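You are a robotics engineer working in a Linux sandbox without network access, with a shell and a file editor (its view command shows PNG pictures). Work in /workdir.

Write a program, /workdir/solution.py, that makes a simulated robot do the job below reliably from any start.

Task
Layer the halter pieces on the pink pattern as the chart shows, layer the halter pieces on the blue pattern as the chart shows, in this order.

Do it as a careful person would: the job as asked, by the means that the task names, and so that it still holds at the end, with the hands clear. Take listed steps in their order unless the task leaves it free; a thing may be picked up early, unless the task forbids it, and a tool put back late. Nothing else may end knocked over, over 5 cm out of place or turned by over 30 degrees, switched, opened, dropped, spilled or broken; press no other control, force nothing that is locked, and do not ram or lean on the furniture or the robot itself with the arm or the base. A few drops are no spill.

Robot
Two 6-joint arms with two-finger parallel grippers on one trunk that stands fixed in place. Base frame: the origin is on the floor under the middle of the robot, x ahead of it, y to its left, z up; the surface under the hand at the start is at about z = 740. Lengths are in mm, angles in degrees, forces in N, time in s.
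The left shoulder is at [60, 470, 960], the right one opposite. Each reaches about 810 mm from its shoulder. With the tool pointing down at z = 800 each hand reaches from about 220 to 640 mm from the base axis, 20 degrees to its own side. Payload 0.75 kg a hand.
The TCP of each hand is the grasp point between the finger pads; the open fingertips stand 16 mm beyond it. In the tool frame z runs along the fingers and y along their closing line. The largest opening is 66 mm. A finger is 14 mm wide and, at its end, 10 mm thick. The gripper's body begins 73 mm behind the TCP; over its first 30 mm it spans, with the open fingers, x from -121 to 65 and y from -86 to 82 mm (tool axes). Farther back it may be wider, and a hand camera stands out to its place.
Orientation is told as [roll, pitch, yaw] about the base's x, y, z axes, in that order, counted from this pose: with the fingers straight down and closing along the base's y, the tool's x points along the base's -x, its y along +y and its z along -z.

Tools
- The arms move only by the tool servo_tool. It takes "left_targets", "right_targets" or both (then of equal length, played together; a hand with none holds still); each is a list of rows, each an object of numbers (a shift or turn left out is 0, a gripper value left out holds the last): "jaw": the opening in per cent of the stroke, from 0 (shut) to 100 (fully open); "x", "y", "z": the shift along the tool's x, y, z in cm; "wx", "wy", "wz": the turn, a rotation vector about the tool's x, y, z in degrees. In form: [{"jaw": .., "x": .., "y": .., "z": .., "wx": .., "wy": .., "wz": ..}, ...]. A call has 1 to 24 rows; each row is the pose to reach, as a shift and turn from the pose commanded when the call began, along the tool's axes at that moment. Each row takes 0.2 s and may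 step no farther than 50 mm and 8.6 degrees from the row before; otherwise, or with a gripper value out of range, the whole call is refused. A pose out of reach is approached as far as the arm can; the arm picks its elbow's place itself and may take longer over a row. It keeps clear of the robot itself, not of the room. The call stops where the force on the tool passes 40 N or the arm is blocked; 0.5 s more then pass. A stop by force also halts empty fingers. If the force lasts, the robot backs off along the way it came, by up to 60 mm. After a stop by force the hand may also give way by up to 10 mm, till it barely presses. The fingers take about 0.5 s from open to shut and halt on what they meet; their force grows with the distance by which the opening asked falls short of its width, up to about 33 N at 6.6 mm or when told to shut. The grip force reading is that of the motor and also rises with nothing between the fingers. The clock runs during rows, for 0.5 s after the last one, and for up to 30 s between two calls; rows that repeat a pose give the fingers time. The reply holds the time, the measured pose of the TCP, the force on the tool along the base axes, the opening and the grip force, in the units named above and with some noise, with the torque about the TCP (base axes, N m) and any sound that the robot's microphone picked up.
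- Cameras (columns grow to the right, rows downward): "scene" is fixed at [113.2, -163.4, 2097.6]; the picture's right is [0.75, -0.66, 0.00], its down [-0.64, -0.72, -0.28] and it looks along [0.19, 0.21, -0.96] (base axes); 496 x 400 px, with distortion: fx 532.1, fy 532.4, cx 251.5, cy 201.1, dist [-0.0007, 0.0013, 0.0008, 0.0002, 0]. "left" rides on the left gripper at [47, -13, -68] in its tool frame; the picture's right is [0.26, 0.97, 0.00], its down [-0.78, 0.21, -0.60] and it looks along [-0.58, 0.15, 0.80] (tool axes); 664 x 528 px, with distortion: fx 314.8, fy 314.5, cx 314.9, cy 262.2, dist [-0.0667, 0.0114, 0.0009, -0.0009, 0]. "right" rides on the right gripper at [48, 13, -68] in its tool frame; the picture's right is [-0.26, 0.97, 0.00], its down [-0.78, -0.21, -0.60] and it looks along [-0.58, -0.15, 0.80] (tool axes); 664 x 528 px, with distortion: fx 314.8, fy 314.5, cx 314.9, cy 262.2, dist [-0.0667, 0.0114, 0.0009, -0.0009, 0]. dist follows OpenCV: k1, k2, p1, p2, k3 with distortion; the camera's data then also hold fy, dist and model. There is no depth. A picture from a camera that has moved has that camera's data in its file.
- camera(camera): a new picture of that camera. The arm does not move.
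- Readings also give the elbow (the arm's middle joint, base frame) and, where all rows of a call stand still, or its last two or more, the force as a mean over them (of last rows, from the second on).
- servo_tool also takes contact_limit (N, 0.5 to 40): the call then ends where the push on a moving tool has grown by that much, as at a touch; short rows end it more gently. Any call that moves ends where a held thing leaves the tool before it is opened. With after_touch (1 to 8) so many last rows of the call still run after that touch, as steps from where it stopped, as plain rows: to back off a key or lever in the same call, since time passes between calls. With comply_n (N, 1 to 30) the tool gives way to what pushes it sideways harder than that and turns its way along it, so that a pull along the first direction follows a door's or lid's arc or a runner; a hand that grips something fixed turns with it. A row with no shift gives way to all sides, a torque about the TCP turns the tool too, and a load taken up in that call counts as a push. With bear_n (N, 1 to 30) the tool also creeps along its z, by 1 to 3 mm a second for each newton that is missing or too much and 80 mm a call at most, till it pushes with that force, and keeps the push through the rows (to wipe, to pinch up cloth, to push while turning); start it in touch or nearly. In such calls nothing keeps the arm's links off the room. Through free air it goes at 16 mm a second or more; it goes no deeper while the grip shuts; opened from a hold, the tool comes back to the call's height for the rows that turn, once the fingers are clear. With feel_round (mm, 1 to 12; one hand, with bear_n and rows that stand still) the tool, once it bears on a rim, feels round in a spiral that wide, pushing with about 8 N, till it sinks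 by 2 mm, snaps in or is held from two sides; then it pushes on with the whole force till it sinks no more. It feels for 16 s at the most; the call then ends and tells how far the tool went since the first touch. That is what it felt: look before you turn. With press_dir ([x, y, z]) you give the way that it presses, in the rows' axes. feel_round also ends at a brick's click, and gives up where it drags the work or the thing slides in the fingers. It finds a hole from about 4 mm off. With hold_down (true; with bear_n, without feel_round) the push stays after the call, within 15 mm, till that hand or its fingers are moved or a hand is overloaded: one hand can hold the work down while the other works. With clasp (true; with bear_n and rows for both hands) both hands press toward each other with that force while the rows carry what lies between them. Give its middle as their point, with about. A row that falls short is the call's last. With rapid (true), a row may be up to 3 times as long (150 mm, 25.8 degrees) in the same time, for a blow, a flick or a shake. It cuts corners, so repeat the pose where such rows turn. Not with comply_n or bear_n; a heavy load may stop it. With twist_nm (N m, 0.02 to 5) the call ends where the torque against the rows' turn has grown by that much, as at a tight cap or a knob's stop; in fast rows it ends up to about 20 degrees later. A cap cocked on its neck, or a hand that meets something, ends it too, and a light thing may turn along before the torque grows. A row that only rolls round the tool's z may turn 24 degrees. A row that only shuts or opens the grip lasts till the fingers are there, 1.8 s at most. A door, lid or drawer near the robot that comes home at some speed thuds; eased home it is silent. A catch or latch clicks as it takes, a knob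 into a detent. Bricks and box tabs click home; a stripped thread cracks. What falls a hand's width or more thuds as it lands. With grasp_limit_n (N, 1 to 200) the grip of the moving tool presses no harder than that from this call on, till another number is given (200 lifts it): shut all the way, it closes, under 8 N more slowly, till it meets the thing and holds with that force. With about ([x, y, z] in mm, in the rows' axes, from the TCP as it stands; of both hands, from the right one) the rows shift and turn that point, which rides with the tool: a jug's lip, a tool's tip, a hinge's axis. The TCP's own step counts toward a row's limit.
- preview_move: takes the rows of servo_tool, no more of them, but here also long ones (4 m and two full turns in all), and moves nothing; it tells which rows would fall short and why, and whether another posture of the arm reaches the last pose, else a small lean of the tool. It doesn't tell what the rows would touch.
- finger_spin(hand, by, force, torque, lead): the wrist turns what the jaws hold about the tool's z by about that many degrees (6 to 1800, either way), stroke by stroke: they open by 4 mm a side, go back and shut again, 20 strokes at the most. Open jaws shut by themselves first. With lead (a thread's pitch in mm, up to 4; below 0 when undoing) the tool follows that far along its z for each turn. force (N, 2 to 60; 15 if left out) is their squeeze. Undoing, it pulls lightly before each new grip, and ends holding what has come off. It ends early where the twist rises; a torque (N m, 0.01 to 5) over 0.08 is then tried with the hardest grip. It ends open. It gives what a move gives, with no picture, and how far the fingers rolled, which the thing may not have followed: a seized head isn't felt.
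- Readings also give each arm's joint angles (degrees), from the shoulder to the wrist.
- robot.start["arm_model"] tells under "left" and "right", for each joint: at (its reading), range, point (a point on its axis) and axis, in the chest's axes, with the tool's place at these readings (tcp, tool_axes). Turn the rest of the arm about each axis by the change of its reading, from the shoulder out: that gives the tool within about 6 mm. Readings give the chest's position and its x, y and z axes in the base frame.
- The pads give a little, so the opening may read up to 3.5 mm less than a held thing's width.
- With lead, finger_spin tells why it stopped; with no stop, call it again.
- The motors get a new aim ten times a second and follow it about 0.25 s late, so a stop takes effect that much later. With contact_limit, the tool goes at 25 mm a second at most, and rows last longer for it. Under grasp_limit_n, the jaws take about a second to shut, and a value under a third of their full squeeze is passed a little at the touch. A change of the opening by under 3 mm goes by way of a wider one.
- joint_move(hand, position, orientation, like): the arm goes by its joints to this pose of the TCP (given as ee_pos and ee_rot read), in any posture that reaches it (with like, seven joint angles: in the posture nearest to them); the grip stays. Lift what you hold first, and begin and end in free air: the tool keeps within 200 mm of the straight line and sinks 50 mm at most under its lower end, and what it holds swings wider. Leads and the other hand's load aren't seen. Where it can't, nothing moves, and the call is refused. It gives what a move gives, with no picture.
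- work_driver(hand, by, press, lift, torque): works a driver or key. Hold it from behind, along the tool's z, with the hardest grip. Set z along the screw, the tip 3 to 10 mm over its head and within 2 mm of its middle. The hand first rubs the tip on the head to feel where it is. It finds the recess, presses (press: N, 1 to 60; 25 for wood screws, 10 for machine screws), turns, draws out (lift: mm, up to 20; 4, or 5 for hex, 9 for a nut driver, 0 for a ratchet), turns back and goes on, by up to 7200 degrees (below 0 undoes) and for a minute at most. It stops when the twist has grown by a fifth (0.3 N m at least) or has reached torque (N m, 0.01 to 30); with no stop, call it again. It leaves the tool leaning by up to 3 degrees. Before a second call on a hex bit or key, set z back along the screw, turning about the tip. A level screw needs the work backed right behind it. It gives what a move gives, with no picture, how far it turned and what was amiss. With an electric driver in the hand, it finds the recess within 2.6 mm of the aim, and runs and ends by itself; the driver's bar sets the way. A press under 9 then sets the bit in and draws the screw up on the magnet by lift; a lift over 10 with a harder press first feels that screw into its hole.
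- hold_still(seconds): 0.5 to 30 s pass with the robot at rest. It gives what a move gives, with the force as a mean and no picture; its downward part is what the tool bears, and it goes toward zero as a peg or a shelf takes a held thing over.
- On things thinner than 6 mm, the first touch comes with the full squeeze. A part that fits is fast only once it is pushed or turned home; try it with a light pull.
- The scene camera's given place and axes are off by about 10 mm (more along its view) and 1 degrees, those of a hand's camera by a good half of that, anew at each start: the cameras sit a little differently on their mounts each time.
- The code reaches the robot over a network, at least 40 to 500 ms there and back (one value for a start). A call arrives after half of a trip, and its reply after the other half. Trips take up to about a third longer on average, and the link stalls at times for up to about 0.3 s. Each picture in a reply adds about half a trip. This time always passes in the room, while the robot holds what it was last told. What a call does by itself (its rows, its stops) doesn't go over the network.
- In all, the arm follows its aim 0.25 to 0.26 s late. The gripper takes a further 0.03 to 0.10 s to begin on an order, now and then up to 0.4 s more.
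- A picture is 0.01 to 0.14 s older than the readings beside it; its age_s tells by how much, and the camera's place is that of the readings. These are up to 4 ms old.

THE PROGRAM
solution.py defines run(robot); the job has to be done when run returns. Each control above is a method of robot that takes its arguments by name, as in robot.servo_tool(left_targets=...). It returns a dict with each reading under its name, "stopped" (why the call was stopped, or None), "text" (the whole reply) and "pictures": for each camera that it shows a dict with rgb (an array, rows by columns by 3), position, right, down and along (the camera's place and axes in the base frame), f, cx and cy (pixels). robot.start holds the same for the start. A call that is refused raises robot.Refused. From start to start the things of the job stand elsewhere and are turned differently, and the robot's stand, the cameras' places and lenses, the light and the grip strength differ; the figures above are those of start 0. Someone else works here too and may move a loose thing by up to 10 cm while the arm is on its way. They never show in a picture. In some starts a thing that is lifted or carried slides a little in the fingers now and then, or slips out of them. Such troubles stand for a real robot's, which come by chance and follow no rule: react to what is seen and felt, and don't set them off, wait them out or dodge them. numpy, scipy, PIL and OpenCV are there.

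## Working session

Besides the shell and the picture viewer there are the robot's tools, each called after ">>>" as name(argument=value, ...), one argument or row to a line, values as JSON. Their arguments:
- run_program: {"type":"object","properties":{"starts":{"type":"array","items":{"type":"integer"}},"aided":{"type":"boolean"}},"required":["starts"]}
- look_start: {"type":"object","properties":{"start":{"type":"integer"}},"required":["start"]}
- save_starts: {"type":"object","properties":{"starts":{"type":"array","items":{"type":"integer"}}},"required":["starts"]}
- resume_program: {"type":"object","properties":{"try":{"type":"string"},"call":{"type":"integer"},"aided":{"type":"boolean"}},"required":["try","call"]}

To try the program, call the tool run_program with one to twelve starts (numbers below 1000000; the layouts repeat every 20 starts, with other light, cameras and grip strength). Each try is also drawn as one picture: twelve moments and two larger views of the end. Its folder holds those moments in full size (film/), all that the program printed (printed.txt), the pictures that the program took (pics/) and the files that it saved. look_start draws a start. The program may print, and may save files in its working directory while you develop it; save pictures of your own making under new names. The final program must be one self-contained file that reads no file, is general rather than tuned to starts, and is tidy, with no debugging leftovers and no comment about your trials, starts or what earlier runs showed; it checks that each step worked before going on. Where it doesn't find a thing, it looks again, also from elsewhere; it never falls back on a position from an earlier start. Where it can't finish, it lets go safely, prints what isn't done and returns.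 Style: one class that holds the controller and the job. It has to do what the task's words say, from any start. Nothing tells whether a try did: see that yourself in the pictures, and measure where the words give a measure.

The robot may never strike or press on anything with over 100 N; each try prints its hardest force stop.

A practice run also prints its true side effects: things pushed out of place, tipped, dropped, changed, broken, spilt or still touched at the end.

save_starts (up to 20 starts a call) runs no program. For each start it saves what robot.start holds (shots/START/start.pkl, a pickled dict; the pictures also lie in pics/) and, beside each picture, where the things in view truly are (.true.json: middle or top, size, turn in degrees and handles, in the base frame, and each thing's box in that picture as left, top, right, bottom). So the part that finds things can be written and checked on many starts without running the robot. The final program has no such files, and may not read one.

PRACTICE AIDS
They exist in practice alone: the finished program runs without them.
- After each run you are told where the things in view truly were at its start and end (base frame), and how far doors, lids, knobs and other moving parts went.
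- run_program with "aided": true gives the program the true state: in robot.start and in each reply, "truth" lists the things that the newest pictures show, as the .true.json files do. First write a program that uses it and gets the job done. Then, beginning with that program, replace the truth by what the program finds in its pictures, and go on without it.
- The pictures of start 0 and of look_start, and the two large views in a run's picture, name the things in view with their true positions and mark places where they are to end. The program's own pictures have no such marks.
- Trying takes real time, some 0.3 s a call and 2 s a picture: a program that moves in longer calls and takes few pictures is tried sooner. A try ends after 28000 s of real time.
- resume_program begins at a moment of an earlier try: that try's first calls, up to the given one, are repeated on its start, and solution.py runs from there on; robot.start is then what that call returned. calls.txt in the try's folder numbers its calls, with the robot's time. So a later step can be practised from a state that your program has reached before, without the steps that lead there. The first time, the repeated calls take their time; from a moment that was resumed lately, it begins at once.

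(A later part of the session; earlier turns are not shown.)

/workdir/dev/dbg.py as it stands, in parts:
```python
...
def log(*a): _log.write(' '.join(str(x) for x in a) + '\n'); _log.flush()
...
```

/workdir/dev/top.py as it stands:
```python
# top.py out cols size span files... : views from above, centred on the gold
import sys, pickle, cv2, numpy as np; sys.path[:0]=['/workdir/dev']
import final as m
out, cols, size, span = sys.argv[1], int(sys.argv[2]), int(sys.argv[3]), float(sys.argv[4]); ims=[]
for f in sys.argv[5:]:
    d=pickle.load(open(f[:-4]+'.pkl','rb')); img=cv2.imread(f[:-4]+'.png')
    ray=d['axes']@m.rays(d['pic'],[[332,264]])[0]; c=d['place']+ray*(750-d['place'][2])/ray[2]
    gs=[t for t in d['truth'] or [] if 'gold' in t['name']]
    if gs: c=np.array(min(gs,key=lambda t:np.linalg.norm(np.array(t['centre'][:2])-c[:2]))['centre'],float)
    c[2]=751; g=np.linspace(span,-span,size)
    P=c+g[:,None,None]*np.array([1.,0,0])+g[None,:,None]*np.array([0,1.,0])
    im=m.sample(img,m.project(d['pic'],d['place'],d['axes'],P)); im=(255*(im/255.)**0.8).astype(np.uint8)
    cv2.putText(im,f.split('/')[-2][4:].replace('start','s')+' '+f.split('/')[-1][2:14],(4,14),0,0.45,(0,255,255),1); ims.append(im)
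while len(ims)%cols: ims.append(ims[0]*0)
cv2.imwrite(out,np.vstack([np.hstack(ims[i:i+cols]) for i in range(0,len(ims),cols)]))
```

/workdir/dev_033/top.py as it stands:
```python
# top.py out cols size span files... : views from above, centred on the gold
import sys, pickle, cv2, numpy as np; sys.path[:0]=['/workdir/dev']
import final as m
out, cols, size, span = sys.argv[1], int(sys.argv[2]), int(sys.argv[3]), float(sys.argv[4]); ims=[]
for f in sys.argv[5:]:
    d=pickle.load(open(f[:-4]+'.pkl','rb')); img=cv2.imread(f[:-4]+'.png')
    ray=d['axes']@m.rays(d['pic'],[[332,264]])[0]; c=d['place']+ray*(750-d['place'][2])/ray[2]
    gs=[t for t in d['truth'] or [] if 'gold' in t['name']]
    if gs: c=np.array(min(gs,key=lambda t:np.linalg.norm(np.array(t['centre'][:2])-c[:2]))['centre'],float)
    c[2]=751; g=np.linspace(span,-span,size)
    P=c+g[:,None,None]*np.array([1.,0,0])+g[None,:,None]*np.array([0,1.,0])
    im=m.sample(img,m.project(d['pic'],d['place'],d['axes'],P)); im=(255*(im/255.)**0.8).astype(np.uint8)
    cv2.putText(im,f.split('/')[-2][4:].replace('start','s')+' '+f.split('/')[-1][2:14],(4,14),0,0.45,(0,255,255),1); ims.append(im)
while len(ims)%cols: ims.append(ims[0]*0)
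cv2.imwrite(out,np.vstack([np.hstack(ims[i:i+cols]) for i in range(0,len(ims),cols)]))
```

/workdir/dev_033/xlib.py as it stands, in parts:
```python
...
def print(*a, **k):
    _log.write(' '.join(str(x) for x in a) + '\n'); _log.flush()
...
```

>>> run_program(
  starts=[20,27,32,35,22,23,2,15],
  aided=true,
)

```text
start 20: the program ran to its end; ended at 204 s after 113 calls; force stops 2, the hardest at 40 N; side effects: none; picture: runs/036_start20/film.png
truly, at the start (base frame, mm): gold piece middle [379.0, 466.0, 750.0]; gold piece middle [555.0, 120.0, 750.0]; mesh piece middle [521.0, 293.0, 750.0]; mesh piece middle [345.0, -226.0, 750.0]; lining piece middle [345.0, 120.0, 750.0]; lining piece middle [521.0, -53.0, 750.0]; triangle cup middle [526.0, 466.0, 763.0]; triangle cup middle [526.0, -226.0, 763.0]; pink pattern middle [362.0, 293.0, 751.0], turned -90.0 degrees; blue pattern middle [362.0, -53.0, 751.0], turned -90.0 degrees; green work board middle [450.0, 120.0, 744.0], turned -90.0 degrees
truly, at the end (base frame, mm): gold piece middle [422.0, 526.0, 749.0]; gold piece middle [474.0, 114.0, 750.0]; mesh piece middle [521.0, 293.0, 750.0]; mesh piece middle [345.0, -226.0, 750.0]; lining piece middle [364.0, 278.0, 758.0]; lining piece middle [521.0, -53.0, 750.0]; triangle cup middle [526.0, 466.0, 763.0]; triangle cup middle [526.0, -226.0, 763.0]; pink pattern middle [362.0, 293.0, 751.0], turned -90.0 degrees; blue pattern middle [362.0, -53.0, 751.0], turned -90.0 degrees; green work board middle [450.0, 120.0, 744.0], turned -90.0 degrees; skirt on a hanger middle [598.0, -625.0, 1092.0], turned -178.0 degrees; chart middle [787.0, -50.0, 873.0], turned -99.0 degrees; blouse on a hanger middle [594.0, -702.0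, 1118.0], turned 178.0 degrees; winder bed middle [810.0, 120.0, 1200.0], turned -90.0 degrees

start 27: the program ran to its end; ended at 235 s after 130 calls; force stops 4, the hardest at 40 N; side effects: none; picture: runs/036_start27/film.png
truly, at the start (base frame, mm): gold piece middle [330.0, 466.0, 750.0]; gold piece middle [505.0, 120.0, 750.0]; mesh piece middle [471.0, 293.0, 750.0]; mesh piece middle [294.0, -226.0, 750.0]; lining piece middle [295.0, 120.0, 750.0]; lining piece middle [471.0, -53.0, 750.0]; triangle cup middle [476.0, 466.0, 763.0]; triangle cup middle [476.0, -226.0, 763.0]; pink pattern middle [312.0, 293.0, 751.0], turned -90.0 degrees; blue pattern middle [312.0, -53.0, 751.0], turned -90.0 degrees; green work board middle [400.0, 120.0, 744.0], turned -90.0 degrees; chart middle [756.0, -65.0, 873.0], turned -85.0 degrees
truly, at the end (base frame, mm): gold piece middle [415.0, 452.0, 761.0]; gold piece middle [414.0, 114.0, 750.0]; mesh piece middle [471.0, 293.0, 750.0]; mesh piece middle [295.0, -226.0, 750.0]; lining piece middle [313.0, 281.0, 759.0]; lining piece middle [471.0, -53.0, 750.0]; triangle cup middle [487.0, 459.0, 763.0]; triangle cup middle [476.0, -226.0, 763.0]; pink pattern middle [312.0, 293.0, 751.0], turned -90.0 degrees; blue pattern middle [312.0, -53.0, 751.0], turned -90.0 degrees; green work board middle [400.0, 120.0, 744.0], turned -90.0 degrees; skirt on a hanger middle [548.0, -625.0, 1092.0], turned -178.0 degrees; chart middle [756.0, -65.0, 873.0], turned -85.0 degrees; blouse on a hanger middle [544.0, -703.0, 1118.0], turned 178.0 degrees; long green board middle [780.0, 120.0, 1174.0], turned -90.0 degrees

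start 32: the program ran to its end; ended at 172 s after 103 calls; force stops 3, the hardest at 54 N; side effects: none; picture: runs/036_start32/film.png
truly, at the start (base frame, mm): gold piece middle [330.0, 416.0, 750.0]; gold piece middle [505.0, 70.0, 750.0]; mesh piece middle [471.0, 243.0, 750.0]; mesh piece middle [294.0, -276.0, 750.0]; lining piece middle [295.0, 70.0, 750.0]; lining piece middle [471.0, -103.0, 750.0]; triangle cup middle [476.0, 416.0, 763.0]; triangle cup middle [476.0, -276.0, 763.0]; pink pattern middle [312.0, 243.0, 751.0], turned -90.0 degrees; blue pattern middle [312.0, -103.0, 751.0], turned -90.0 degrees; green work board middle [400.0, 70.0, 744.0], turned -90.0 degrees; chart middle [744.0, -36.0, 873.0], turned -89.0 degrees
truly, at the end (base frame, mm): gold piece middle [359.0, 443.0, 750.0]; gold piece middle [418.0, 65.0, 750.0]; mesh piece middle [471.0, 243.0, 750.0]; mesh piece middle [294.0, -276.0, 750.0]; lining piece middle [290.0, 258.0, 763.0]; lining piece middle [471.0, -103.0, 750.0]; triangle cup middle [476.0, 416.0, 763.0]; triangle cup middle [476.0, -276.0, 763.0]; pink pattern middle [312.0, 243.0, 751.0], turned -90.0 degrees; blue pattern middle [312.0, -103.0, 751.0], turned -90.0 degrees; green work board middle [400.0, 70.0, 744.0], turned -90.0 degrees; skirt on a hanger middle [548.0, -675.0, 1092.0], turned -178.0 degrees; chart middle [744.0, -36.0, 873.0], turned -89.0 degrees; winder bed middle [760.0, 70.0, 1200.0], turned -90.0 degrees

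start 35: the program ran to its end; ended at 183 s after 100 calls; force stops 1, the hardest at 40 N; side effects: none; picture: runs/036_start35/film.png
truly, at the start (base frame, mm): gold piece middle [380.0, 416.0, 750.0]; gold piece middle [555.0, 70.0, 750.0]; mesh piece middle [521.0, 243.0, 750.0]; mesh piece middle [344.0, -276.0, 750.0]; lining piece middle [345.0, 70.0, 750.0]; lining piece middle [521.0, -103.0, 750.0]; triangle cup middle [526.0, 416.0, 763.0]; triangle cup middle [526.0, -276.0, 763.0]; pink pattern middle [362.0, 243.0, 751.0], turned -90.0 degrees; blue pattern middle [362.0, -103.0, 751.0], turned -90.0 degrees; green work board middle [450.0, 70.0, 744.0], turned -90.0 degrees
truly, at the end (base frame, mm): gold piece middle [407.0, 441.0, 750.0]; gold piece middle [462.0, 88.0, 750.0]; mesh piece middle [521.0, 243.0, 750.0]; mesh piece middle [345.0, -276.0, 750.0]; lining piece middle [347.0, 257.0, 764.0]; lining piece middle [521.0, -103.0, 750.0]; triangle cup middle [526.0, 416.0, 763.0]; triangle cup middle [526.0, -276.0, 763.0]; pink pattern middle [362.0, 243.0, 751.0], turned -90.0 degrees; blue pattern middle [362.0, -103.0, 751.0], turned -90.0 degrees; green work board middle [450.0, 70.0, 744.0], turned -90.0 degrees; skirt on a hanger middle [598.0, -675.0, 1092.0], turned -178.0 degrees; chart middle [792.0, -129.0, 873.0], turned -83.0 degrees; empty bobbin middle [765.0, 250.0, 1175.0], turned -90.0 degrees

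start 22: the program ran to its end; ended at 189 s after 99 calls; force stops 2, the hardest at 40 N; side effects: none; picture: runs/036_start22/film.png
truly, at the start (base frame, mm): gold piece middle [329.0, 466.0, 750.0]; gold piece middle [505.0, 120.0, 750.0]; mesh piece middle [471.0, 293.0, 750.0]; mesh piece middle [295.0, -226.0, 750.0]; lining piece middle [295.0, 120.0, 750.0]; lining piece middle [471.0, -53.0, 750.0]; triangle cup middle [476.0, 466.0, 763.0]; triangle cup middle [476.0, -226.0, 763.0]; pink pattern middle [312.0, 293.0, 751.0], turned -90.0 degrees; blue pattern middle [312.0, -53.0, 751.0], turned -90.0 degrees; green work board middle [400.0, 120.0, 744.0], turned -90.0 degrees; chart middle [729.0, -34.0, 873.0], turned -85.0 degrees; black thumb nut middle [715.0, -80.0, 1175.0], turned -90.0 degrees; black thumb nut middle [715.0, -140.0, 1175.0], turned -90.0 degrees
truly, at the end (base frame, mm): gold piece middle [359.0, 484.0, 750.0]; gold piece middle [411.0, 108.0, 750.0]; mesh piece middle [471.0, 293.0, 750.0]; mesh piece middle [295.0, -226.0, 750.0]; lining piece middle [295.0, 291.0, 759.0]; lining piece middle [471.0, -53.0, 750.0]; triangle cup middle [476.0, 466.0, 763.0]; triangle cup middle [476.0, -226.0, 763.0]; pink pattern middle [312.0, 293.0, 751.0], turned -90.0 degrees; blue pattern middle [312.0, -53.0, 751.0], turned -90.0 degrees; green work board middle [400.0, 120.0, 744.0], turned -90.0 degrees; skirt on a hanger middle [548.0, -625.0, 1092.0], turned -178.0 degrees; chart middle [729.0, -34.0, 873.0], turned -85.0 degrees; blouse on a hanger middle [544.0, -702.0, 1118.0], turned 178.0 degrees; winder bed middle [760.0, 120.0, 1200.0], turned -90.0 degrees; black thumb nut middle [715.0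, -80.0, 1175.0], turned -90.0 degrees

start 23: the program ran to its end; ended at 180 s after 105 calls; force stops 3, the hardest at 40 N; side effects: none; picture: runs/036_start23/film.png
truly, at the start (base frame, mm): gold piece middle [330.0, 316.0, 750.0]; gold piece middle [505.0, -30.0, 750.0]; mesh piece middle [471.0, 143.0, 750.0]; mesh piece middle [294.0, -376.0, 750.0]; lining piece middle [295.0, -30.0, 750.0]; lining piece middle [470.0, -203.0, 750.0]; triangle cup middle [476.0, 316.0, 763.0]; triangle cup middle [476.0, -376.0, 763.0]; pink pattern middle [312.0, 143.0, 751.0], turned -90.0 degrees; blue pattern middle [312.0, -203.0, 751.0], turned -90.0 degrees; green work board middle [400.0, -30.0, 744.0], turned -90.0 degrees; black thumb nut middle [715.0, -230.0, 1175.0], turned -90.0 degrees; black thumb nut middle [715.0, -290.0, 1175.0], turned -90.0 degrees
truly, at the end (base frame, mm): gold piece middle [355.0, 337.0, 750.0]; gold piece middle [390.0, -51.0, 750.0]; mesh piece middle [471.0, 143.0, 750.0]; mesh piece middle [294.0, -376.0, 750.0]; lining piece middle [289.0, -350.0, 759.0]; lining piece middle [471.0, -203.0, 750.0]; triangle cup middle [476.0, 316.0, 763.0]; triangle cup middle [476.0, -376.0, 763.0]; pink pattern middle [312.0, 143.0, 751.0], turned -90.0 degrees; blue pattern middle [312.0, -203.0, 751.0], turned -90.0 degrees; green work board middle [400.0, -30.0, 744.0], turned -90.0 degrees; chart middle [716.0, -222.0, 873.0], turned -88.0 degrees

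start 2: the program ran to its end; ended at 173 s after 100 calls; force stops 2, the hardest at 40 N; side effects: none; picture: runs/036_start2/film.png
truly, at the start (base frame, mm): gold piece middle [329.0, 466.0, 750.0]; gold piece middle [505.0, 120.0, 750.0]; mesh piece middle [471.0, 293.0, 750.0]; mesh piece middle [295.0, -226.0, 750.0]; lining piece middle [295.0, 120.0, 750.0]; lining piece middle [471.0, -53.0, 750.0]; triangle cup middle [476.0, 466.0, 763.0]; triangle cup middle [476.0, -226.0, 763.0]; pink pattern middle [312.0, 293.0, 751.0], turned -90.0 degrees; blue pattern middle [312.0, -53.0, 751.0], turned -90.0 degrees; green work board middle [400.0, 120.0, 744.0], turned -90.0 degrees; chart middle [729.0, -34.0, 873.0], turned -85.0 degrees
truly, at the end (base frame, mm): gold piece middle [360.0, 484.0, 750.0]; gold piece middle [433.0, 118.0, 750.0]; mesh piece middle [471.0, 293.0, 750.0]; mesh piece middle [295.0, -226.0, 750.0]; lining piece middle [296.0, 297.0, 762.0]; lining piece middle [471.0, -53.0, 750.0]; triangle cup middle [476.0, 466.0, 763.0]; triangle cup middle [476.0, -226.0, 763.0]; pink pattern middle [312.0, 293.0, 751.0], turned -90.0 degrees; blue pattern middle [312.0, -53.0, 751.0], turned -90.0 degrees; green work board middle [400.0, 120.0, 744.0], turned -90.0 degrees; skirt on a hanger middle [548.0, -625.0, 1092.0], turned -178.0 degrees; chart middle [729.0, -34.0, 873.0], turned -85.0 degrees; blouse on a hanger middle [544.0, -702.0, 1118.0], turned 178.0 degrees

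start 15: the program ran to its end; ended at 186 s after 105 calls; force stops 2, the hardest at 40 N; side effects: none; picture: runs/036_start15/film.png
truly, at the start (base frame, mm): gold piece middle [380.0, 416.0, 750.0]; gold piece middle [555.0, 70.0, 750.0]; mesh piece middle [521.0, 243.0, 750.0]; mesh piece middle [344.0, -276.0, 750.0]; lining piece middle [345.0, 70.0, 750.0]; lining piece middle [521.0, -103.0, 750.0]; triangle cup middle [526.0, 416.0, 763.0]; triangle cup middle [526.0, -276.0, 763.0]; pink pattern middle [362.0, 243.0, 751.0], turned -90.0 degrees; blue pattern middle [362.0, -103.0, 751.0], turned -90.0 degrees; green work board middle [450.0, 70.0, 744.0], turned -90.0 degrees; black thumb nut middle [765.0, -130.0, 1175.0], turned -90.0 degrees
truly, at the end (base frame, mm): gold piece middle [406.0, 440.0, 750.0]; gold piece middle [486.0, 77.0, 752.0]; mesh piece middle [521.0, 243.0, 750.0]; mesh piece middle [344.0, -276.0, 750.0]; lining piece middle [347.0, 248.0, 763.0]; lining piece middle [521.0, -103.0, 750.0]; triangle cup middle [526.0, 416.0, 763.0]; triangle cup middle [526.0, -276.0, 763.0]; pink pattern middle [362.0, 243.0, 751.0], turned -90.0 degrees; blue pattern middle [362.0, -103.0, 751.0], turned -90.0 degrees; green work board middle [450.0, 70.0, 744.0], turned -90.0 degrees; skirt on a hanger middle [598.0, -675.0, 1092.0], turned -178.0 degrees; chart middle [792.0, -129.0, 873.0], turned -83.0 degrees; winder bed middle [810.0, 70.0, 1200.0], turned -90.0 degrees; long green board middle [830.0, 70.0, 1174.0], turned -90.0 degrees; black thumb nut middle [765.0, -130.0, 1175.0], turned -90.0 degrees
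```

```bash
cd /workdir; for s in 20 27 32 35 22 23 2 15; do echo == $s; tail -n +2 runs/036_start$s/log.txt | grep -v "see lining\|see glitter" | cut -c1-110 | head -24; done
```

```text
== 20
  tow flip l corner 0 facing -1 bend 48.0 cost 111 to [414.8 507.1] 47.8
  pinch l [-7.6] h -0.1 pitch 0.0 skew 0.0 o 1.9 lands 1 stops 1
 see plain l [432.8 544.6] 67.1 fit 0.38 fold 0 top 779 t102 pic 5
  UNROLL 0
  choice low 10
 see plain l [431.5 544.5] 68.2 fit 0.79 fold 0 top 753 t124 pic 6
  pinch l [-8.8] h 0.1 pitch 0.0 skew 0.0 o 1.6 lands 1 stops 1
  tow flip l corner 0 facing -1 bend 0.0 cost 111 to [490.9 122. ] -0.2
  pinch l [-8.8] h 0.1 pitch 0.0 skew -0.0 o 2.3 lands 1 stops 0
 see plain l [494.1 116.1] -0.6 fit 0.94 fold None top 753 t201 pic 12
== 27
  tow flip l corner 0 facing -1 bend 48.0 cost 138 to [360.6 500.5] 48.0
  pinch l [-7.8] h 0.9 pitch 0.0 skew 0.0 o 2.5 lands 2 stops 2
 see plain l [373.3 510. ] 66.3 fit 0.39 fold 0 top 798 t114 pic 5
  UNROLL 0
  choice low 13
 see plain l [389.4 514.4] 70.0 fit 0.44 fold 2 top 771 t135 pic 6
  UNROLL 2
  choice low 10
 see plain l [440.5 448.7] 85.3 fit 0.32 fold 2 top 780 t156 pic 7
  pinch l [-8.9] h 0.9 pitch 0.0 skew 0.0 o 1.5 lands 1 stops 1
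  tow flip l corner 0 facing -1 bend 0.0 cost 88 to [436.9 115. ] 0.1
  pinch l [-7.5] h 0.8 pitch 0.0 skew 0.0 o 1.8 lands 1 stops 1
 see plain l [431.1 109.9] 1.9 fit 0.98 fold None top 753 t232 pic 13
== 32
  tow flip l corner 0 facing -1 bend 48.0 cost 134 to [355.3 450.7] 48.0
  GRIPSTOP stopped in row 1 (left hand): the force on the tool passed its limit at 54 N (the readings are from
  pinch l [-6.9] h -0.4 pitch 0.0 skew 0.0 o 1.5 lands 1 stops 1
 see plain l [364.7 451.4] 46.6 fit 0.98 fold None top 753 t101 pic 5
  pinch l [-7.6] h -0.2 pitch 0.0 skew 0.0 o 1.6 lands 1 stops 1
  tow flip l corner 0 facing -1 bend 0.0 cost 146 to [431.7  65.2] 0.0
  pinch l [-5.6] h 0.2 pitch 0.0 skew 0.0 o 1.5 lands 1 stops 1
 see plain l [429.6  60.6] 1.0 fit 0.98 fold None top 753 t170 pic 11
== 35
  tow flip l corner 0 facing -1 bend 48.0 cost 113 to [408.  455.9] 48.0
  pinch l [-6.8] h -0.9 pitch 0.0 skew 0.0 o 1.5 lands 1 stops 1
 see plain l [414.9 454. ] 46.6 fit 0.98 fold None top 753 t107 pic 5
  pinch l [-7.5] h -0.6 pitch 0.0 skew 0.0 o 1.2 lands 1 stops 0
  tow flip l corner 0 facing -1 bend -12.0 cost 187 to [476.8  89. ] -12.1
  pinch l [-5.6] h -0.6 pitch 0.0 skew -0.0 o 1.7 lands 1 stops 0
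 see plain l [475.7  86. ] -9.9 fit 0.97 fold None top 754 t180 pic 11
== 22
  tow flip l corner 0 facing -1 bend 48.0 cost 136 to [360.7 503.5] 48.0
  pinch l [-6.6] h 0.3 pitch 0.0 skew -0.0 o 1.7 lands 1 stops 1
 see plain l [370.7 494.6] 46.6 fit 0.97 fold None top 754 t109 pic 5
  pinch l [-9.1] h 0.5 pitch 0.0 skew 0.0 o 1.4 lands 1 stops 0
  tow flip l corner 0 facing -1 bend 0.0 cost 67 to [437. 118.] 0.0
  pinch l [-6.7] h 1.1 pitch 0.0 skew 0.0 o 1.7 lands 1 stops 1
 see plain l [428.1 106.4] 2.2 fit 0.98 fold None top 755 t186 pic 11
== 23
  tow flip l corner 0 facing -1 bend 48.0 cost 113 to [360.1 352.2] 48.0
  pinch l [-5.7] h -0.5 pitch 0.0 skew 0.0 o 1.6 lands 1 stops 1
 see plain l [365.5 347.2] 48.6 fit 0.93 fold None top 754 t101 pic 5
  pinch r [-8.] h -1.9 pitch 0.0 skew 0.0 o 1.4 lands 1 stops 1
  tow flip r corner 0 facing -1 bend 12.0 cost 170 to [399.9 -54.9] 12.0
  pinch r [-8.2] h -1.8 pitch 0.0 skew -0.0 o 2.0 lands 1 stops 1
 see plain r [406.1 -50.8] 10.7 fit 0.92 fold None top 754 t177 pic 11
== 2
  tow flip l corner 0 facing -1 bend 48.0 cost 141 to [361.4 502.1] 48.0
  pinch l [-5.4] h 0.0 pitch 0.0 skew 0.0 o 1.6 lands 1 stops 0
 see plain l [371.7 493.3] 47.7 fit 0.97 fold None top 754 t99 pic 5
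  pinch l [-8.8] h 0.4 pitch 0.0 skew 0.0 o 1.3 lands 1 stops 1
  tow flip l corner 0 facing -1 bend 0.0 cost 95 to [437.7 116.6] 0.0
  pinch l [-7.6] h 0.3 pitch 0.0 skew 0.0 o 2.0 lands 1 stops 1
 see plain l [449.9 115. ] 1.5 fit 0.95 fold None top 754 t170 pic 11
== 15
  tow flip l corner 0 facing -1 bend 48.0 cost 110 to [408.7 453.8] 48.0
  pinch l [-6.8] h -0.2 pitch 0.0 skew 0.0 o 1.7 lands 1 stops 1
 see plain l [415.2 450.8] 46.1 fit 0.97 fold None top 753 t104 pic 5
  pinch l [-8.3] h 0.1 pitch 0.0 skew 0.0 o 1.6 lands 1 stops 0
  tow flip l corner 0 facing -1 bend -12.0 cost 194 to [477.5  87. ] -12.0
  pinch l [-8.] h 0.1 pitch 0.0 skew 0.0 o 2.1 lands 1 stops 1
 see plain l [500.1  72.2] -14.2 fit 0.60 fold None top 766 t177 pic 11
```

```bash
cd /workdir; R=runs/036_start; L=""; for x in 20/x_005 20/x_006 27/x_005 27/x_006 27/x_007 15/x_011 2/x_011 20/x_012; do L="$L $(ls ${R}${x}*.png)"; done; python dev/top.py tmp/o.png 4 340 130 $L; ls runs/036_start27/film runs/036_start27/pics | head -50 | tr '\n' ' '
```

```text
runs/036_start27/film: 00_0s.png 01_18s.png 02_30s.png 03_48s.png 04_67s.png 05_86s.png 06_104s.png 07_125s.png 08_157s.png 09_188s.png 10_210s.png 11_235s.png  runs/036_start27/pics: 000_left.json 000_left.png 000_right.json 000_right.png 000_scene.json 000_scene.png 004_left.json 004_left.png 007_left.json 007_left.png 009_left.json 009_left.png 012_left.json 012_left.png 014_left.json 014_left.png 017_left.json 017_left.png 019_left.json 019_left.png 022_left.json 022_left.png 026_right.json 026_right.png 029_right.json 029_right.png 031_right.json 031_right.png 034_right.json 034_right.png 036_right.json 036_right.png 039_right.json 039_right.png 041_right.json 
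```

View /workdir/tmp/o.png

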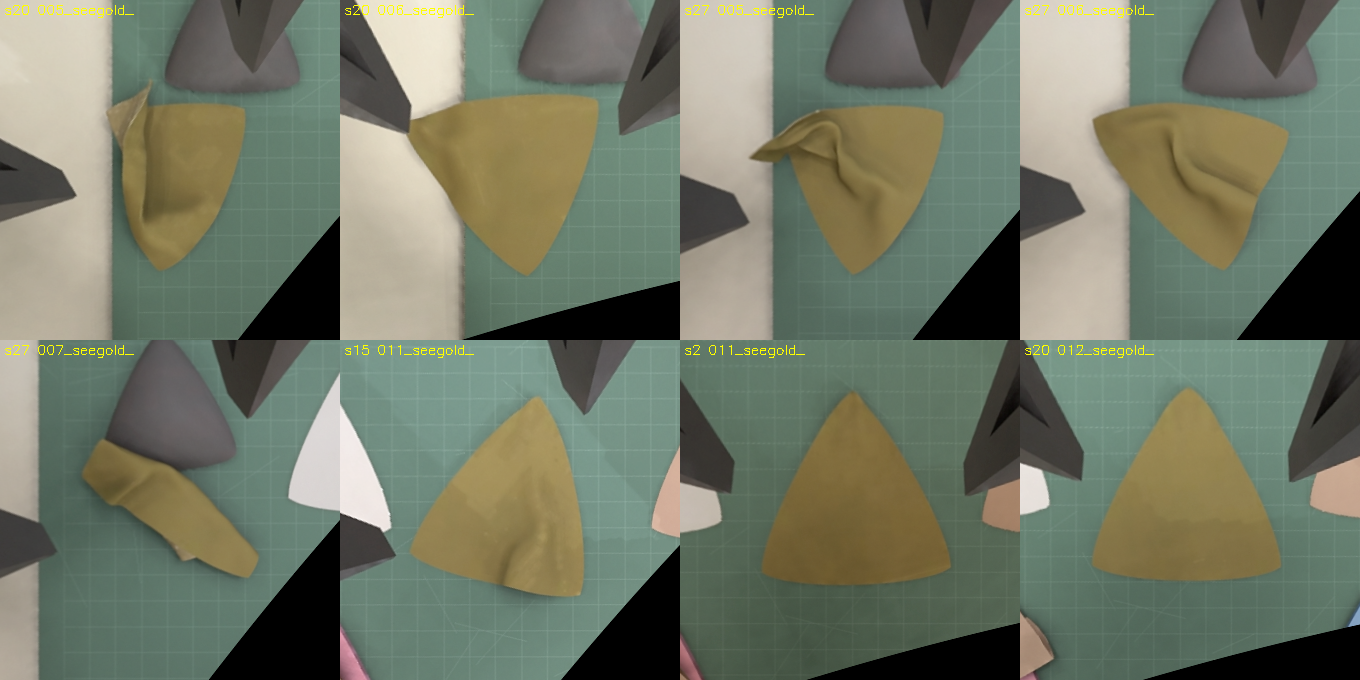

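```bash
cd /workdir; ls dev/ | tr '\n' ' '; for r in $(ls -d runs/0[012]* | cut -c1-8 | uniq); do d=$(ls -d ${r}_* | head -1); n=$(ls -d ${r}_* | wc -l); a=$(grep -h -m1 -E "arc = |arc=|for past|beyond" $d/solution.py | grep -v "beyond = \|radius" | head -1 | cut -c1-170); echo "$r n=$n $a"; done
```

```text
aim.py core.py crop.py dbg.py e1.py e10.py e11.py e12.py e13.py e14.py e15.py e16.py e17.py e18.py e19.py e2.py e20.py e21.py e22.py e23.py e24.py e25.py e26.py e3.py e34.py e36.py e4.py e5.py e6.py e7.py e8.py e9.py ed.py fake.py final.py kin0.py lg.sh lib0.py mk.sh mont.py p1.py p1_v2.py p2.py p2_v2.py p3.py p3_old.py p3_v2.py show.sh sim tab.py top.py vis0.py wlib.py xlib.py ylib.py runs/002 n=1 
runs/003 n=1 
runs/004 n=1 
runs/005 n=1 
runs/006 n=1 
runs/007 n=1 
runs/008 n=4 
runs/009 n=6 
runs/010 n=5 
runs/011 n=3 
runs/012 n=4 
runs/013 n=4 
runs/014 n=4 
runs/015 n=6 
runs/016 n=2 
runs/017 n=6 
runs/018 n=8 
runs/019 n=6 
runs/020 n=6 
runs/021 n=8 
runs/022 n=8 
runs/023 n=1 
runs/024 n=10 
runs/025 n=12 
runs/026 n=8 
runs/027 n=10 
runs/028 n=7 
runs/029 n=10 grep: runs/002_start2/solution.py: No such file or directory
```

```bash
cd /workdir; ls runs/025_start*/ | head -8 | tr '\n' ' '; ls runs/*/solution.py | head -3; grep -n -i -E "def (flip|turn_over|page)" dev/*.py; grep -n -A22 "def turn_over" dev/p3_old.py | cut -c1-200 | head -50; ls dev/sim
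```

```text
runs/025_start0/: calls.txt film film.png log.txt p_001_survey.npy p_001_survey.png p_005_lane.npy runs/003_start2/solution.py
runs/004_start16/solution.py
runs/005_start2/solution.py
dev/e14.py:77:def turn_over(s, arm, c, goal, h):
dev/e36.py:8:    def flip(s, stack, near):
dev/final.py:1041:    def turn_over(self, piece, tow):
dev/p3.py:236:    def turn_over(self, piece, tow):
dev/p3_old.py:151:    def turn_over(self, piece, stack):
151:    def turn_over(self, piece, stack):
152-        """Drags a piece to a free lane and turns it there like a page. Returns the pose that it should then have."""
153-        arm = self.nearest_arm(placed(APEX, piece.pose))
154-        self.park(self.other(arm))
155-        self.pinch(arm, piece, station=7.0, facing=-1)
156-        track, (yaw, pitch, _) = self.free_lane(arm, piece, stack), arm.turn
157-        yaw -= wrap(yaw - piece.pose[2] - np.pi) + piece.pose[2]
158-        self.travel(arm, *[np.r_[placed([TOW_LEAD, 0], pose), MAT_Z + TOW_HEIGHT, yaw + pose[2], pitch * share]
159-                           for pose, share in zip(track[::2], np.linspace(1, 0, 7))], step=11)
160-        end = track[-1]
161-        arc = ((-30, 68, 0.25), (30, 62, 0.75), (60, 45, 1), (85, 28, 1))
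162-        self.travel(arm, *[np.r_[placed(-APEX - [past, 0], end), MAT_Z + height, yaw + end[2], FLIP_PITCH * share]
163-                           for past, height, share in arc], step=10)
164-        self.let_go(arm, opening=50, forward=30, rise=42)
165-        return np.r_[placed(-2 * APEX - [15, 0], end), wrap(end[2] + np.pi)]
166-
167-    # ---------------------------------------------------------------- laying
168-
169-    def find_stack(self, view, stack):
170-        """Finds a stack again by its top, in case it has been moved."""
171-        self.draw_plan(view)
172-        found = self.things(LAYERS[stack.layers - 1] if stack.layers else stack.colour)
173-        top = min(found, key=lambda thing: np.linalg.norm(thing.middle - stack.pose[:2]), default=None)
cloth.py
hang0.pkl
hang1.pkl
hang2.pkl
hang3.pkl
hang4.pkl
hang5.pkl
hang6.pkl
hang7.pkl
lib.py
pin0.pkl
pin3.pkl
t1.py
t2.py
t3.py
t4.py
t5.py
t6.py
t7.py
tow0_36.pkl
tow3_36.pkl
u1.py
u2.py
v1.py
w1.pkl
w1.py
```

```bash
cd /workdir; grep -n -i -A14 -E "def flip" dev/wlib.py dev/xlib.py dev/ylib.py 2>/dev/null | cut -c1-220 | head -70
```

```text
(no output)
```

```bash
cd /workdir; grep -n -i -E "flip|arc" dev/e1[0-9].py dev/e2[0-6].py dev/e[1-9].py | cut -c1-190 | head -40; sed -n 1,60p dev/sim/cloth.py | cut -c1-180; cat dev/sim/w1.py | cut -c1-200
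```

```text
dev/e10.py:15:                m = re.search(r'row (\d+): ([^;]*); short by ([\d.]+)', t)
dev/e14.py:9:    g = np.gradient(p, axis=0); return p, np.unwrap(np.r_[a[2], np.arctan2(g[:, 1], g[:, 0])])[1:]
dev/e14.py:11:    b = np.arctan2(*(p[:2] - arm.points[1, :2])[::-1]); yaw = b + np.clip(wrap(yaw - b - arm.side*D(15)) + arm.side*D(15), -D(158), D(158))
dev/e14.py:19:    yaw0 = np.arctan2(-s.aimed(arm)[1][0, 1], s.aimed(arm)[1][1, 1]); b = np.arctan2(*(eye[:2] - arm.points[1, :2])[::-1])
dev/e14.py:27:        a0 = np.arctan2(*(q - c)[::-1])
dev/e14.py:35:    def yaw(R): return np.arctan2(-R[0, 1], R[1, 1])
dev/e14.py:36:    a = s.aimed(arm); b = np.arctan2(*(p[:2] - arm.points[1, :2])[::-1]); y0, y1 = wrap(yaw(a[1]) - b), wrap(yaw(R) - b)
dev/e14.py:49:        print('PINCH', k, at, 'z', round(z, 1), 'stops', n, o, 'tilt', round(np.degrees(np.arccos(-R[2, 2]))))
dev/e14.py:50:        if o > 0.5 and not stop: return REACH[k] + at[0], np.arcsin(R[2, 0])*-1
dev/e14.py:54:def pitch(R): return np.arctan2(R[2, 0], -R[2, 2])
dev/e14.py:59:    ix = np.searchsorted(run, np.linspace(0, run[-1] - 1e-6, int(run[-1]/10) + 2)); rows = []
dev/e14.py:101:                    turn_over(s, arm, c, gateL, (60, 80)[var]); c = result(s, arm, name, gateL, 0, 751, 'flipped'); final(name, c, 2)
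dev/e15.py:19:                flip = name == 'gold' or (name == 'lining' and rng.random() < 0.6); print('=====', pat, name, 'flip', flip)
dev/e15.py:21:                take(s, arm, c, 0, not flip); g, R = s.aimed(arm); u = raised(U(c[2]), 0)
dev/e15.py:22:                yw = np.arctan2(-R[0, 1], R[1, 1]); s.curve(arm, [(p, lean(s, arm, p, yw, 0)) for p in (g - u*a + UP*b for a, b in ((20, 35), (40, 85), (45 if u[0] < 0 else 70,
dev/e15.py:24:                if flip and name != 'gold': s.move(arm, (s.aimed(arm)[0] + top)/2, tool_axes(-arm.side*D(90)), step=20, rest=0)
dev/e15.py:25:                t0, t1 = (20, 25) if flip else (15, 0)
dev/e15.py:36:                    e = np.array([target[0] + (55 if flip else 82), y0, floor + (26 if flip else 14)])
dev/e15.py:40:                    print('LAY', name, int(flip), var, 'w', int(a[1] - b[1]), 'mid', (a + b)/2 - [-63, 0], 'dx', int(a[0] - b[0]), 'z', int(t['centre'][2] - floor), 'hand', (s.
dev/e15.py:42:                if not flip: e = np.array([target[0] + 85, y0, floor + 5]); s.move(arm, e, step=5)
dev/e15.py:43:                s.snap(eye.name, name + 'd'); s.grip(arm, [45]); s.move(arm, e + [25 if flip else 6, 0, 45], step=12, rest=0)
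dev/e15.py:45:                print('RESULT', name, int(flip), c[:2] - target[:2], 'ang', round(np.degrees(wrap(c[2] - target[2])), 1), s.fit)
dev/e16.py:16:                yw = np.arctan2(-R[0, 1], R[1, 1]); yw = -arm.side*abs(yw) if name == 'gold' else yw
dev/e17.py:11:            arm, eye = s.arms[HANDS[n]], s.arms[HANDS[1 - n]]; flip = name == 'gold'; near = np.array(s.T(name, n)['centre'][:2])
dev/e17.py:12:            if not list(pinch_pose(s, arm, near + [-85 if flip else 85, 0], 0.0)): arm, eye = eye, arm
dev/e17.py:15:                pose = top(s, arm, name, near, 751, name); g, st = pinch(s, arm, pose, flip); u = U(pose[2]); yw, t0 = arm.turn[:2]
dev/e17.py:17:                for i, var in enumerate(rng.permutation(['Y1', 'Y2']) if flip else ['U']):
dev/e17.py:28:                    t1 = D(22) if flip else max(t0, D(-12)); xe = pp[0] + (1 if flip else 75 - st - 1); hz = 26 if flip else 9
dev/e17.py:31:                    if flip: e = np.array([max(xe - 45, 235), y0, floor + hz + 5]); travel(s, arm, [222, y0, 810, 0, t1], np.r_[e, 0, t1], step=9)
dev/e17.py:35:                        if flip and not i and k in (1, 2): continue
dev/e17.py:36:                        if k: e = np.array([xe - rem, y0 + dy, floor + hz - (0 if flip or rem else 4)]); travel(s, arm, np.r_[e, 0, t1], step=5, rest=2)
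dev/e17.py:41:                s.grip(arm, [45]); travel(s, arm, np.r_[e + [25 if flip else 6, 0, 45], 0, t1], step=12, rest=0)
dev/e18.py:23:                m = re.search(r'[Rr]ows? (\d+)', t) if 'fall short' in t else None
dev/e20.py:21:        if tow.flip:
dev/e20.py:25:            arc = ((-30, 38 + H / 2, 0.25), (30, 62, 0.75), (60, 45, 1), (85, 28, 1), (104, z, 1))
dev/e20.py:26:            s.travel(arm, *[np.r_[placed(-APEX - [past, 0], end), MAT_Z + z, yaw + end[2], -tow.facing * np.radians(lean) * share] for past, z, share in arc], step=10, rest=2)
dev/e20.py:27:            s.settle(arm, 2, 2); s.snap(arm, 'flip'); log('  flip', *s.picks, 'miss', s.tip_pose(arm)[0] - s.aimed(arm)[0])
dev/e24.py:8:    def pick_tow(s, piece, flip):
dev/e24.py:11:            for bend, run in itertools.product(np.radians([-40, -20, 0, 20, 40]), (0, 30, 60, 90, 120) if flip else (30, 60, 90)):
dev/e24.py:12:                if not flip and 90 * abs(bend) + run < 60: continue
import numpy as np, sys, cv2
sys.path.insert(0,'/workdir/dev')
from core import OUTLINE, rim, rotation
from scipy.spatial import Delaunay
from scipy import sparse
F=np.float32
def mesh(h=11.0, seed=0):
    rng=np.random.default_rng(seed); n=len(OUTLINE); ci=[0,11,n-11,n]; O=np.vstack([OUTLINE,OUTLINE[:1]]); B=[]
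    for a,b in zip(ci[:-1],ci[1:]):
        P=O[a:b+1]; r=np.r_[0,np.cumsum(np.linalg.norm(np.diff(P,axis=0),axis=1))]; t=np.linspace(0,r[-1],int(round(r[-1]/(h*0.85)))+1)[:-1]
        B.append(np.c_[np.interp(t,r,P[:,0]),np.interp(t,r,P[:,1])])
    B=np.vstack(B); I=np.array([[(i+0.5*(j%2))*h,j*h*0.866] for i in range(-12,12) for j in range(-12,12)])
    a=rng.uniform(0,np.pi); I=(I+rng.uniform(0,h,2))@np.array([[np.cos(a),np.sin(a)],[-np.sin(a),np.cos(a)]])
    I=np.array([p for p in I if cv2.pointPolygonTest(OUTLINE.astype(F),tuple(map(float,p)),True)>0.55*h])
    V=np.vstack([B,I])
    for k in range(8):
        T=Delaunay(V).simplices; A=area(V,T); T=T[np.abs(A)>3]
        E=np.unique(np.sort(np.vstack([T[:,[0,1]],T[:,[1,2]],T[:,[2,0]]]),1),axis=0)
        if k<7:
            S=np.zeros_like(V); c=np.zeros(len(V))
            for p,q in (E.T,E.T[::-1]): np.add.at(S,p,V[q]); np.add.at(c,p,1)
            V[len(B):]=(S/c[:,None])[len(B):]
    T=np.where((area(V,T)>0)[:,None],T,T[:,::-1])
    return V,T,E,len(B)
def area(V,T):
    a,b=V[T[:,1]]-V[T[:,0]],V[T[:,2]]-V[T[:,0]]; return (a[:,0]*b[:,1]-a[:,1]*b[:,0])/2
def bending(V,T,tip):
    d={}; K=np.zeros((len(V),)*2); A=area(V,T)
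    for t,tri in enumerate(T):
        for i in range(3): d.setdefault(tuple(sorted((tri[i],tri[(i+1)%3]))),[]).append((t,tri[(i+2)%3]))
    def cot(a,b): return a@b/abs(a[0]*b[1]-a[1]*b[0])
    for (i,j),o in d.items():
        if len(o)<2: continue
        (t0,k),(t1,l)=o; e0=V[j]-V[i]
        c01,c02,c03,c04=cot(e0,V[k]-V[i]),cot(e0,V[l]-V[i]),cot(-e0,V[k]-V[j]),cot(-e0,V[l]-V[j])
        v=np.array([c03+c04,c01+c02,-c01-c03,-c02-c04]); ix=[i,j,k,l]; K[np.ix_(ix,ix)]+=np.outer(v,v)/(A[t0]+A[t1])*(1+tip*np.exp(-(np.linalg.norm((V[i]+V[j])/2-[75,0])/28)**2))
    return K
G=9810.
class Cloth:
    """x: (n, 3, batch). Lb: bending length; apex +x."""
    def __init__(s,Lb,mu,h=11.0,seed=0,air=1.5,c=9000.,dt=5e-4,tip=3):
        s.V,s.T,s.E,s.nb=mesh(h,seed); n=len(s.V); s.Lb=np.asarray(Lb,float); s.B=len(s.Lb); s.mu=np.broadcast_to(mu,s.B).astype(F); s.dt=dt; s.air=air
        m=area(s.V,s.T).sum()/n
        s.K=sparse.csr_matrix((bending(s.V,s.T,tip)/m).astype(F)); s.kb=(G*s.Lb**3).astype(F)
        ne=len(s.E); s.D=sparse.csr_matrix((np.r_[np.ones(ne),-np.ones(ne)].astype(F),(np.r_[np.arange(ne),np.arange(ne)],s.E.T.ravel()))); s.Dt=s.D.T.tocsr()
        s.L=np.linalg.norm(s.D@s.V,axis=1).astype(F)[:,None]; s.ks=F(c*c/m)
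        s.x=np.zeros((n,3,s.B),F); s.x[:,:2]=s.V[:,:,None]; s.v=s.x*0; s.held=np.zeros((n,s.B),bool); s.prev=None
        s.corners=[int(np.argmin(np.linalg.norm(s.V-p,axis=1))) for p in ([-63,73],[-63,-73],[-75,0],[75,0])]; s.floor=None
    def step(s):
        n=len(s.V); X=s.x.reshape(n,-1); e=(s.D@X).reshape(-1,3,s.B); l=np.sqrt((e*e).sum(1))
        if s.prev is None: s.prev=l
        f=s.ks*((l-s.L)+F(0.25)*(l-s.prev))/l; s.prev=l
        a=(s.Dt@(e*f[:,None]).reshape(len(e),-1)).reshape(n,3,-1)+(s.K@(X+F(1e-4)*s.v.reshape(n,-1))).reshape(n,3,-1)*s.kb
        v=s.v; v*=F(1-s.air*s.dt); v-=a*F(s.dt); v[:,2]-=F(G*s.dt)
        j=np.maximum(-(s.x[:,2]/F(s.dt)+v[:,2]),0); v[:,2]+=j
        t=np.sqrt(v[:,0]**2+v[:,1]**2)+F(1e-6); k=np.maximum(1-s.mu*j/t,0); v[:,0]*=k; v[:,1]*=k
        s.x+=v*F(s.dt)
    def pinch(s,at,yaw,tilt,half=7.0,fold=55):
        """at (B,2); yaw, tilt (B,) in degrees"""
        s.pose=np.c_[at,np.zeros(s.B),yaw,tilt,np.zeros(s.B)].astype(float); R=axes(s.pose); N=int(0.5/s.dt)
from u1 import *
import sys
from v1 import pose
slack=lambda h: np.interp(h,[10,25,50,60,80,100],[0,5,21,30,48,67])
def towed(seed,h=36):
    f=f'tow{seed}_{h}.pkl'
    if not os.path.exists(f):
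        c=pinched(seed); c.path([P(c.g,14),P(c.g-slack(h),h),P(c.g-slack(h)+100,h)],60); c.wait(.4); pickle.dump(c,open(f,'wb'))
    return pickle.load(open(f,'rb'))
def job(a):
    k,seed=a; c=towed(seed); p0=pose(c,c.V[:,0]<-25); fr=[]
    show=(0,4,8,11)
    for x,z,t in S[k]:
        c.path([P(c.g+100+x,z,tilt=t)],55); fr.append([c.draw(i,150,0.75,(0,10)) for i in show])
    c.wait(.3); c.release(); c.wait(0.8); p1=pose(c,c.V[:,0]<-25); L=c.x[c.corners[3],0]-c.x[c.corners[2],0]
    fr.append([c.draw(i,150,0.75,(35,35)) for i in show])
    return f'{k:8s} top {np.round(c.x[:,2].max(0)).astype(int)} w {np.round(c.w()).astype(int)} L {np.round(L).astype(int)} at {np.round(p1[:,0]-100).astype(int)}',fr
S={'plain':[(-12,36,0)],
   'half':[(-45,65,0),(-80,60,0),(-45,50,0),(-22,36,0)],
   'deep':[(-45,65,0),(-110,55,0),(-55,50,0),(-22,36,0)],
   'low':[(-40,40,0),(-100,40,0),(-50,40,0),(-22,30,0)]}
if __name__=='__main__':
    with Pool(2) as p:
        p.map(towed,(0,3)); ims=[]
        for r,fr in p.imap(job,[(k,s) for k in S for s in (0,3)],1):
            print(r,flush=True); ims.append(fr)
        pickle.dump(ims,open('w1.pkl','wb'))
```

```bash
cd /workdir; sed -n 17,32p dev/e20.py | cut -c1-230; for r in 018 019 020 021 022 023 024 025 026 027 028 029 030 031 032; do echo "run $r: $(cat runs/${r}_*/log.txt 2>/dev/null | grep -A4 -E '^  (flip|tow flip|lane|tow .*flip|tow True)' | grep -E '^ see plain' | sed 's/.*fit //' | cut -c1-4 | tr '\n' ' ')"; done; grep -h -A1 "^  flip" runs/02[0-3]*/log.txt | grep -v "^--" | cut -c1-70 | paste - - | head -24
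```

```text
        def stop(pose, floor, h, lean, less=0.0):
            at = placed([hold.at[0] - slack(h) - less, hold.at[1]], pose); b = s.outward(arm, at)[1]
            return np.r_[at, floor + h, b + np.clip(yaw + pose[2] - b, -WRIST_TURN, WRIST_TURN), lean]
        end = track[-1]
        if tow.flip:
            H = s.pick('H', [60, 80])
            s.travel(arm, *[stop(pose, MAT_Z, H, pitch * max(1 - 1.5 * k / 12, 0)) for k, pose in enumerate(track)][::2], step=11, rest=2)
            lean = s.pick('lean', [20, 30]); z = s.pick('z', [18, 26])
            arc = ((-30, 38 + H / 2, 0.25), (30, 62, 0.75), (60, 45, 1), (85, 28, 1), (104, z, 1))
            s.travel(arm, *[np.r_[placed(-APEX - [past, 0], end), MAT_Z + z, yaw + end[2], -tow.facing * np.radians(lean) * share] for past, z, share in arc], step=10, rest=2)
            s.settle(arm, 2, 2); s.snap(arm, 'flip'); log('  flip', *s.picks, 'miss', s.tip_pose(arm)[0] - s.aimed(arm)[0])
            HalterJob.let_go(s, arm, opening=50, forward=-30 * tow.facing, rise=42); return
        H = s.pick('H', [60, 80]); iron = s.pick('iron', [0, 0, 1]); R = s.pick('R', [35, 45]); log('  home', *s.picks)
        lean = np.radians(24) * (tow.facing > 0); shares = np.linspace(0, 1, len(track)); top = PATTERN_Z if tow.home else MAT_Z
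        floors = MAT_Z + (top - MAT_Z) * np.minimum(2 * shares, 1)
        s.travel(arm, stop(track[0], MAT_Z, 30, pitch), stop(track[0], MAT_Z, H, lean), step=11, rest=2); s.snap(arm, 'start', floor=MAT_Z)
run 018: 
run 019: 
run 020: 
run 021: 
run 022: 0.96 0.96 0.97 0.98 0.45 0.97 0.95 0.96 0.97 0.97 0.93 0.98 
run 023: 
run 024: 0.82 0.33 0.91 0.95 0.98 0.97 0.98 0.97 0.98 0.06 0.25 0.97 0.97 0.98 0.97 0.93 0.72 0.95 0.96 
run 025: 0.88 0.98 0.97 0.94 0.94 0.92 0.93 0.29 0.59 0.96 0.97 0.98 0.98 0.16 0.96 0.96 0.92 0.25 0.96 0.94 
run 026: 0.97 0.96 0.28 0.97 0.96 0.93 0.98 0.97 
run 027: 0.97 0.71 0.98 0.96 0.97 0.98 0.97 0.98 0.92 0.96 
run 028: 0.90 0.95 0.97 0.26 0.97 0.98 0.93 
run 029: 
run 030: 
run 031: 0.96 0.93 0.96 0.95 0.96 0.97 0.99 0.98 0.94 0.96 0.98 0.98 0.97 0.94 
run 032: 0.97 0.98 0.96 0.97 0.98 0.97 0.98 0.97 0.97 0.96 0.98 0.62 0.98 0.98 0.66 0.97 0.98 
```

```bash
cd /workdir; cat > tmp/fl2.py <<'EOF'
import re, glob, numpy as np
rows=[]
for f in sorted(glob.glob('runs/0[23]*/log.txt')):
    if f[5:8] < '025': continue
    L=open(f).read().split('\n'); idx=[i for i,l in enumerate(L) if l.startswith(' see glitter') or l.startswith(' see plain')]
    for a,b in zip(idx,idx[1:]):
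        if 'glitter' in L[a] and 'plain' in L[b]:
            ps=[x for x in L[a:b] if x.startswith('  pinch')]
            if len(ps)!=1: continue
            m=re.search(r'pinch (.)\S* \[ ?(-?[\d.]+).*?\] h (-?[\d.]+) pitch (-?[\d.]+) skew (-?[\d.]+) o ([\d.]+)',ps[0])
            if not m: print(ps[0]); continue
            g=lambda s:[float(v) for v in re.search(r'\[(.*?)\]',s).group(1).split()]
            rows.append((f[5:8]+'/'+f[14:16].strip('/'),m.group(1),-float(m.group(2)),float(m.group(3)),float(m.group(4)),float(m.group(6)),g(L[a])[0],float(re.search(r'fit ([\d.]+)',L[b]).group(1))))
rows=[r for r in rows if r[4]>-20]
print(len(rows))
for r in rows:
    if r[-1]<0.8: print(r)
for name,k,edges in (('depth',2,(0,5.5,6.5,7.5,8.5,9.5,20)),('open',5,(0,1.45,1.65,1.85,2.05,5)),('h',3,(-5,-1,0,1,5)),('x',6,(0,400,700))):
    print(name,[(lo,sum(r[-1]<0.8 for r in rows if lo<=r[k]<hi),sum(lo<=r[k]<hi for r in rows)) for lo,hi in zip(edges,edges[1:])])
EOF
python tmp/fl2.py
```

```text
127
('025/2', 'l', 10.3, 0.4, 0.0, 1.8, 312.3, 0.29)
('025/3', 'l', 7.3, 0.8, 0.0, 2.3, 311.0, 0.59)
('025/5', 'r', 7.7, 0.9, 0.0, 1.9, 490.8, 0.16)
('025/7', 'l', 8.5, 0.5, 0.0, 1.7, 488.5, 0.25)
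('026/12', 'l', 8.0, 1.3, 0.0, 1.9, 346.0, 0.28)
('027/1', 'l', 6.9, 0.3, 0.0, 2.3, 309.6, 0.71)
('028/15', 'l', 10.4, -0.0, 0.0, 2.1, 359.6, 0.26)
('032/4', 'r', 5.6, 0.0, 0.0, 2.0, 488.5, 0.62)
('032/6', 'l', 7.6, 0.9, 0.0, 2.5, 310.5, 0.66)
('033/20', 'l', 5.2, 0.2, 0.0, 1.7, 541.7, 0.34)
('033/23', 'r', 5.2, -1.5, 0.0, 1.5, 487.5, 0.32)
('033/27', 'l', 9.9, 0.7, 0.0, 1.7, 488.0, 0.55)
('033/32', 'l', 10.2, 0.1, 0.0, 1.9, 482.7, 0.35)
('033/35', 'l', 9.0, -0.6, 0.0, 1.9, 535.4, 0.25)
('035/26', 'l', 9.4, 1.6, 0.0, 2.7, 309.7, 0.49)
('036/15', 'l', 8.0, 0.1, 0.0, 2.1, 536.0, 0.6)
('036/20', 'l', 7.6, -0.1, 0.0, 1.9, 365.5, 0.38)
('036/27', 'l', 7.8, 0.9, 0.0, 2.5, 311.5, 0.39)
depth [(0, 2, 17), (5.5, 1, 34), (6.5, 2, 38), (7.5, 6, 21), (8.5, 3, 10), (9.5, 4, 7)]
open [(0, 0, 10), (1.45, 1, 34), (1.65, 4, 45), (1.85, 6, 21), (2.05, 7, 17)]
h [(-5, 1, 2), (-1, 2, 30), (0, 13, 75), (1, 2, 20)]
x [(0, 9, 81), (400, 9, 46)]
```

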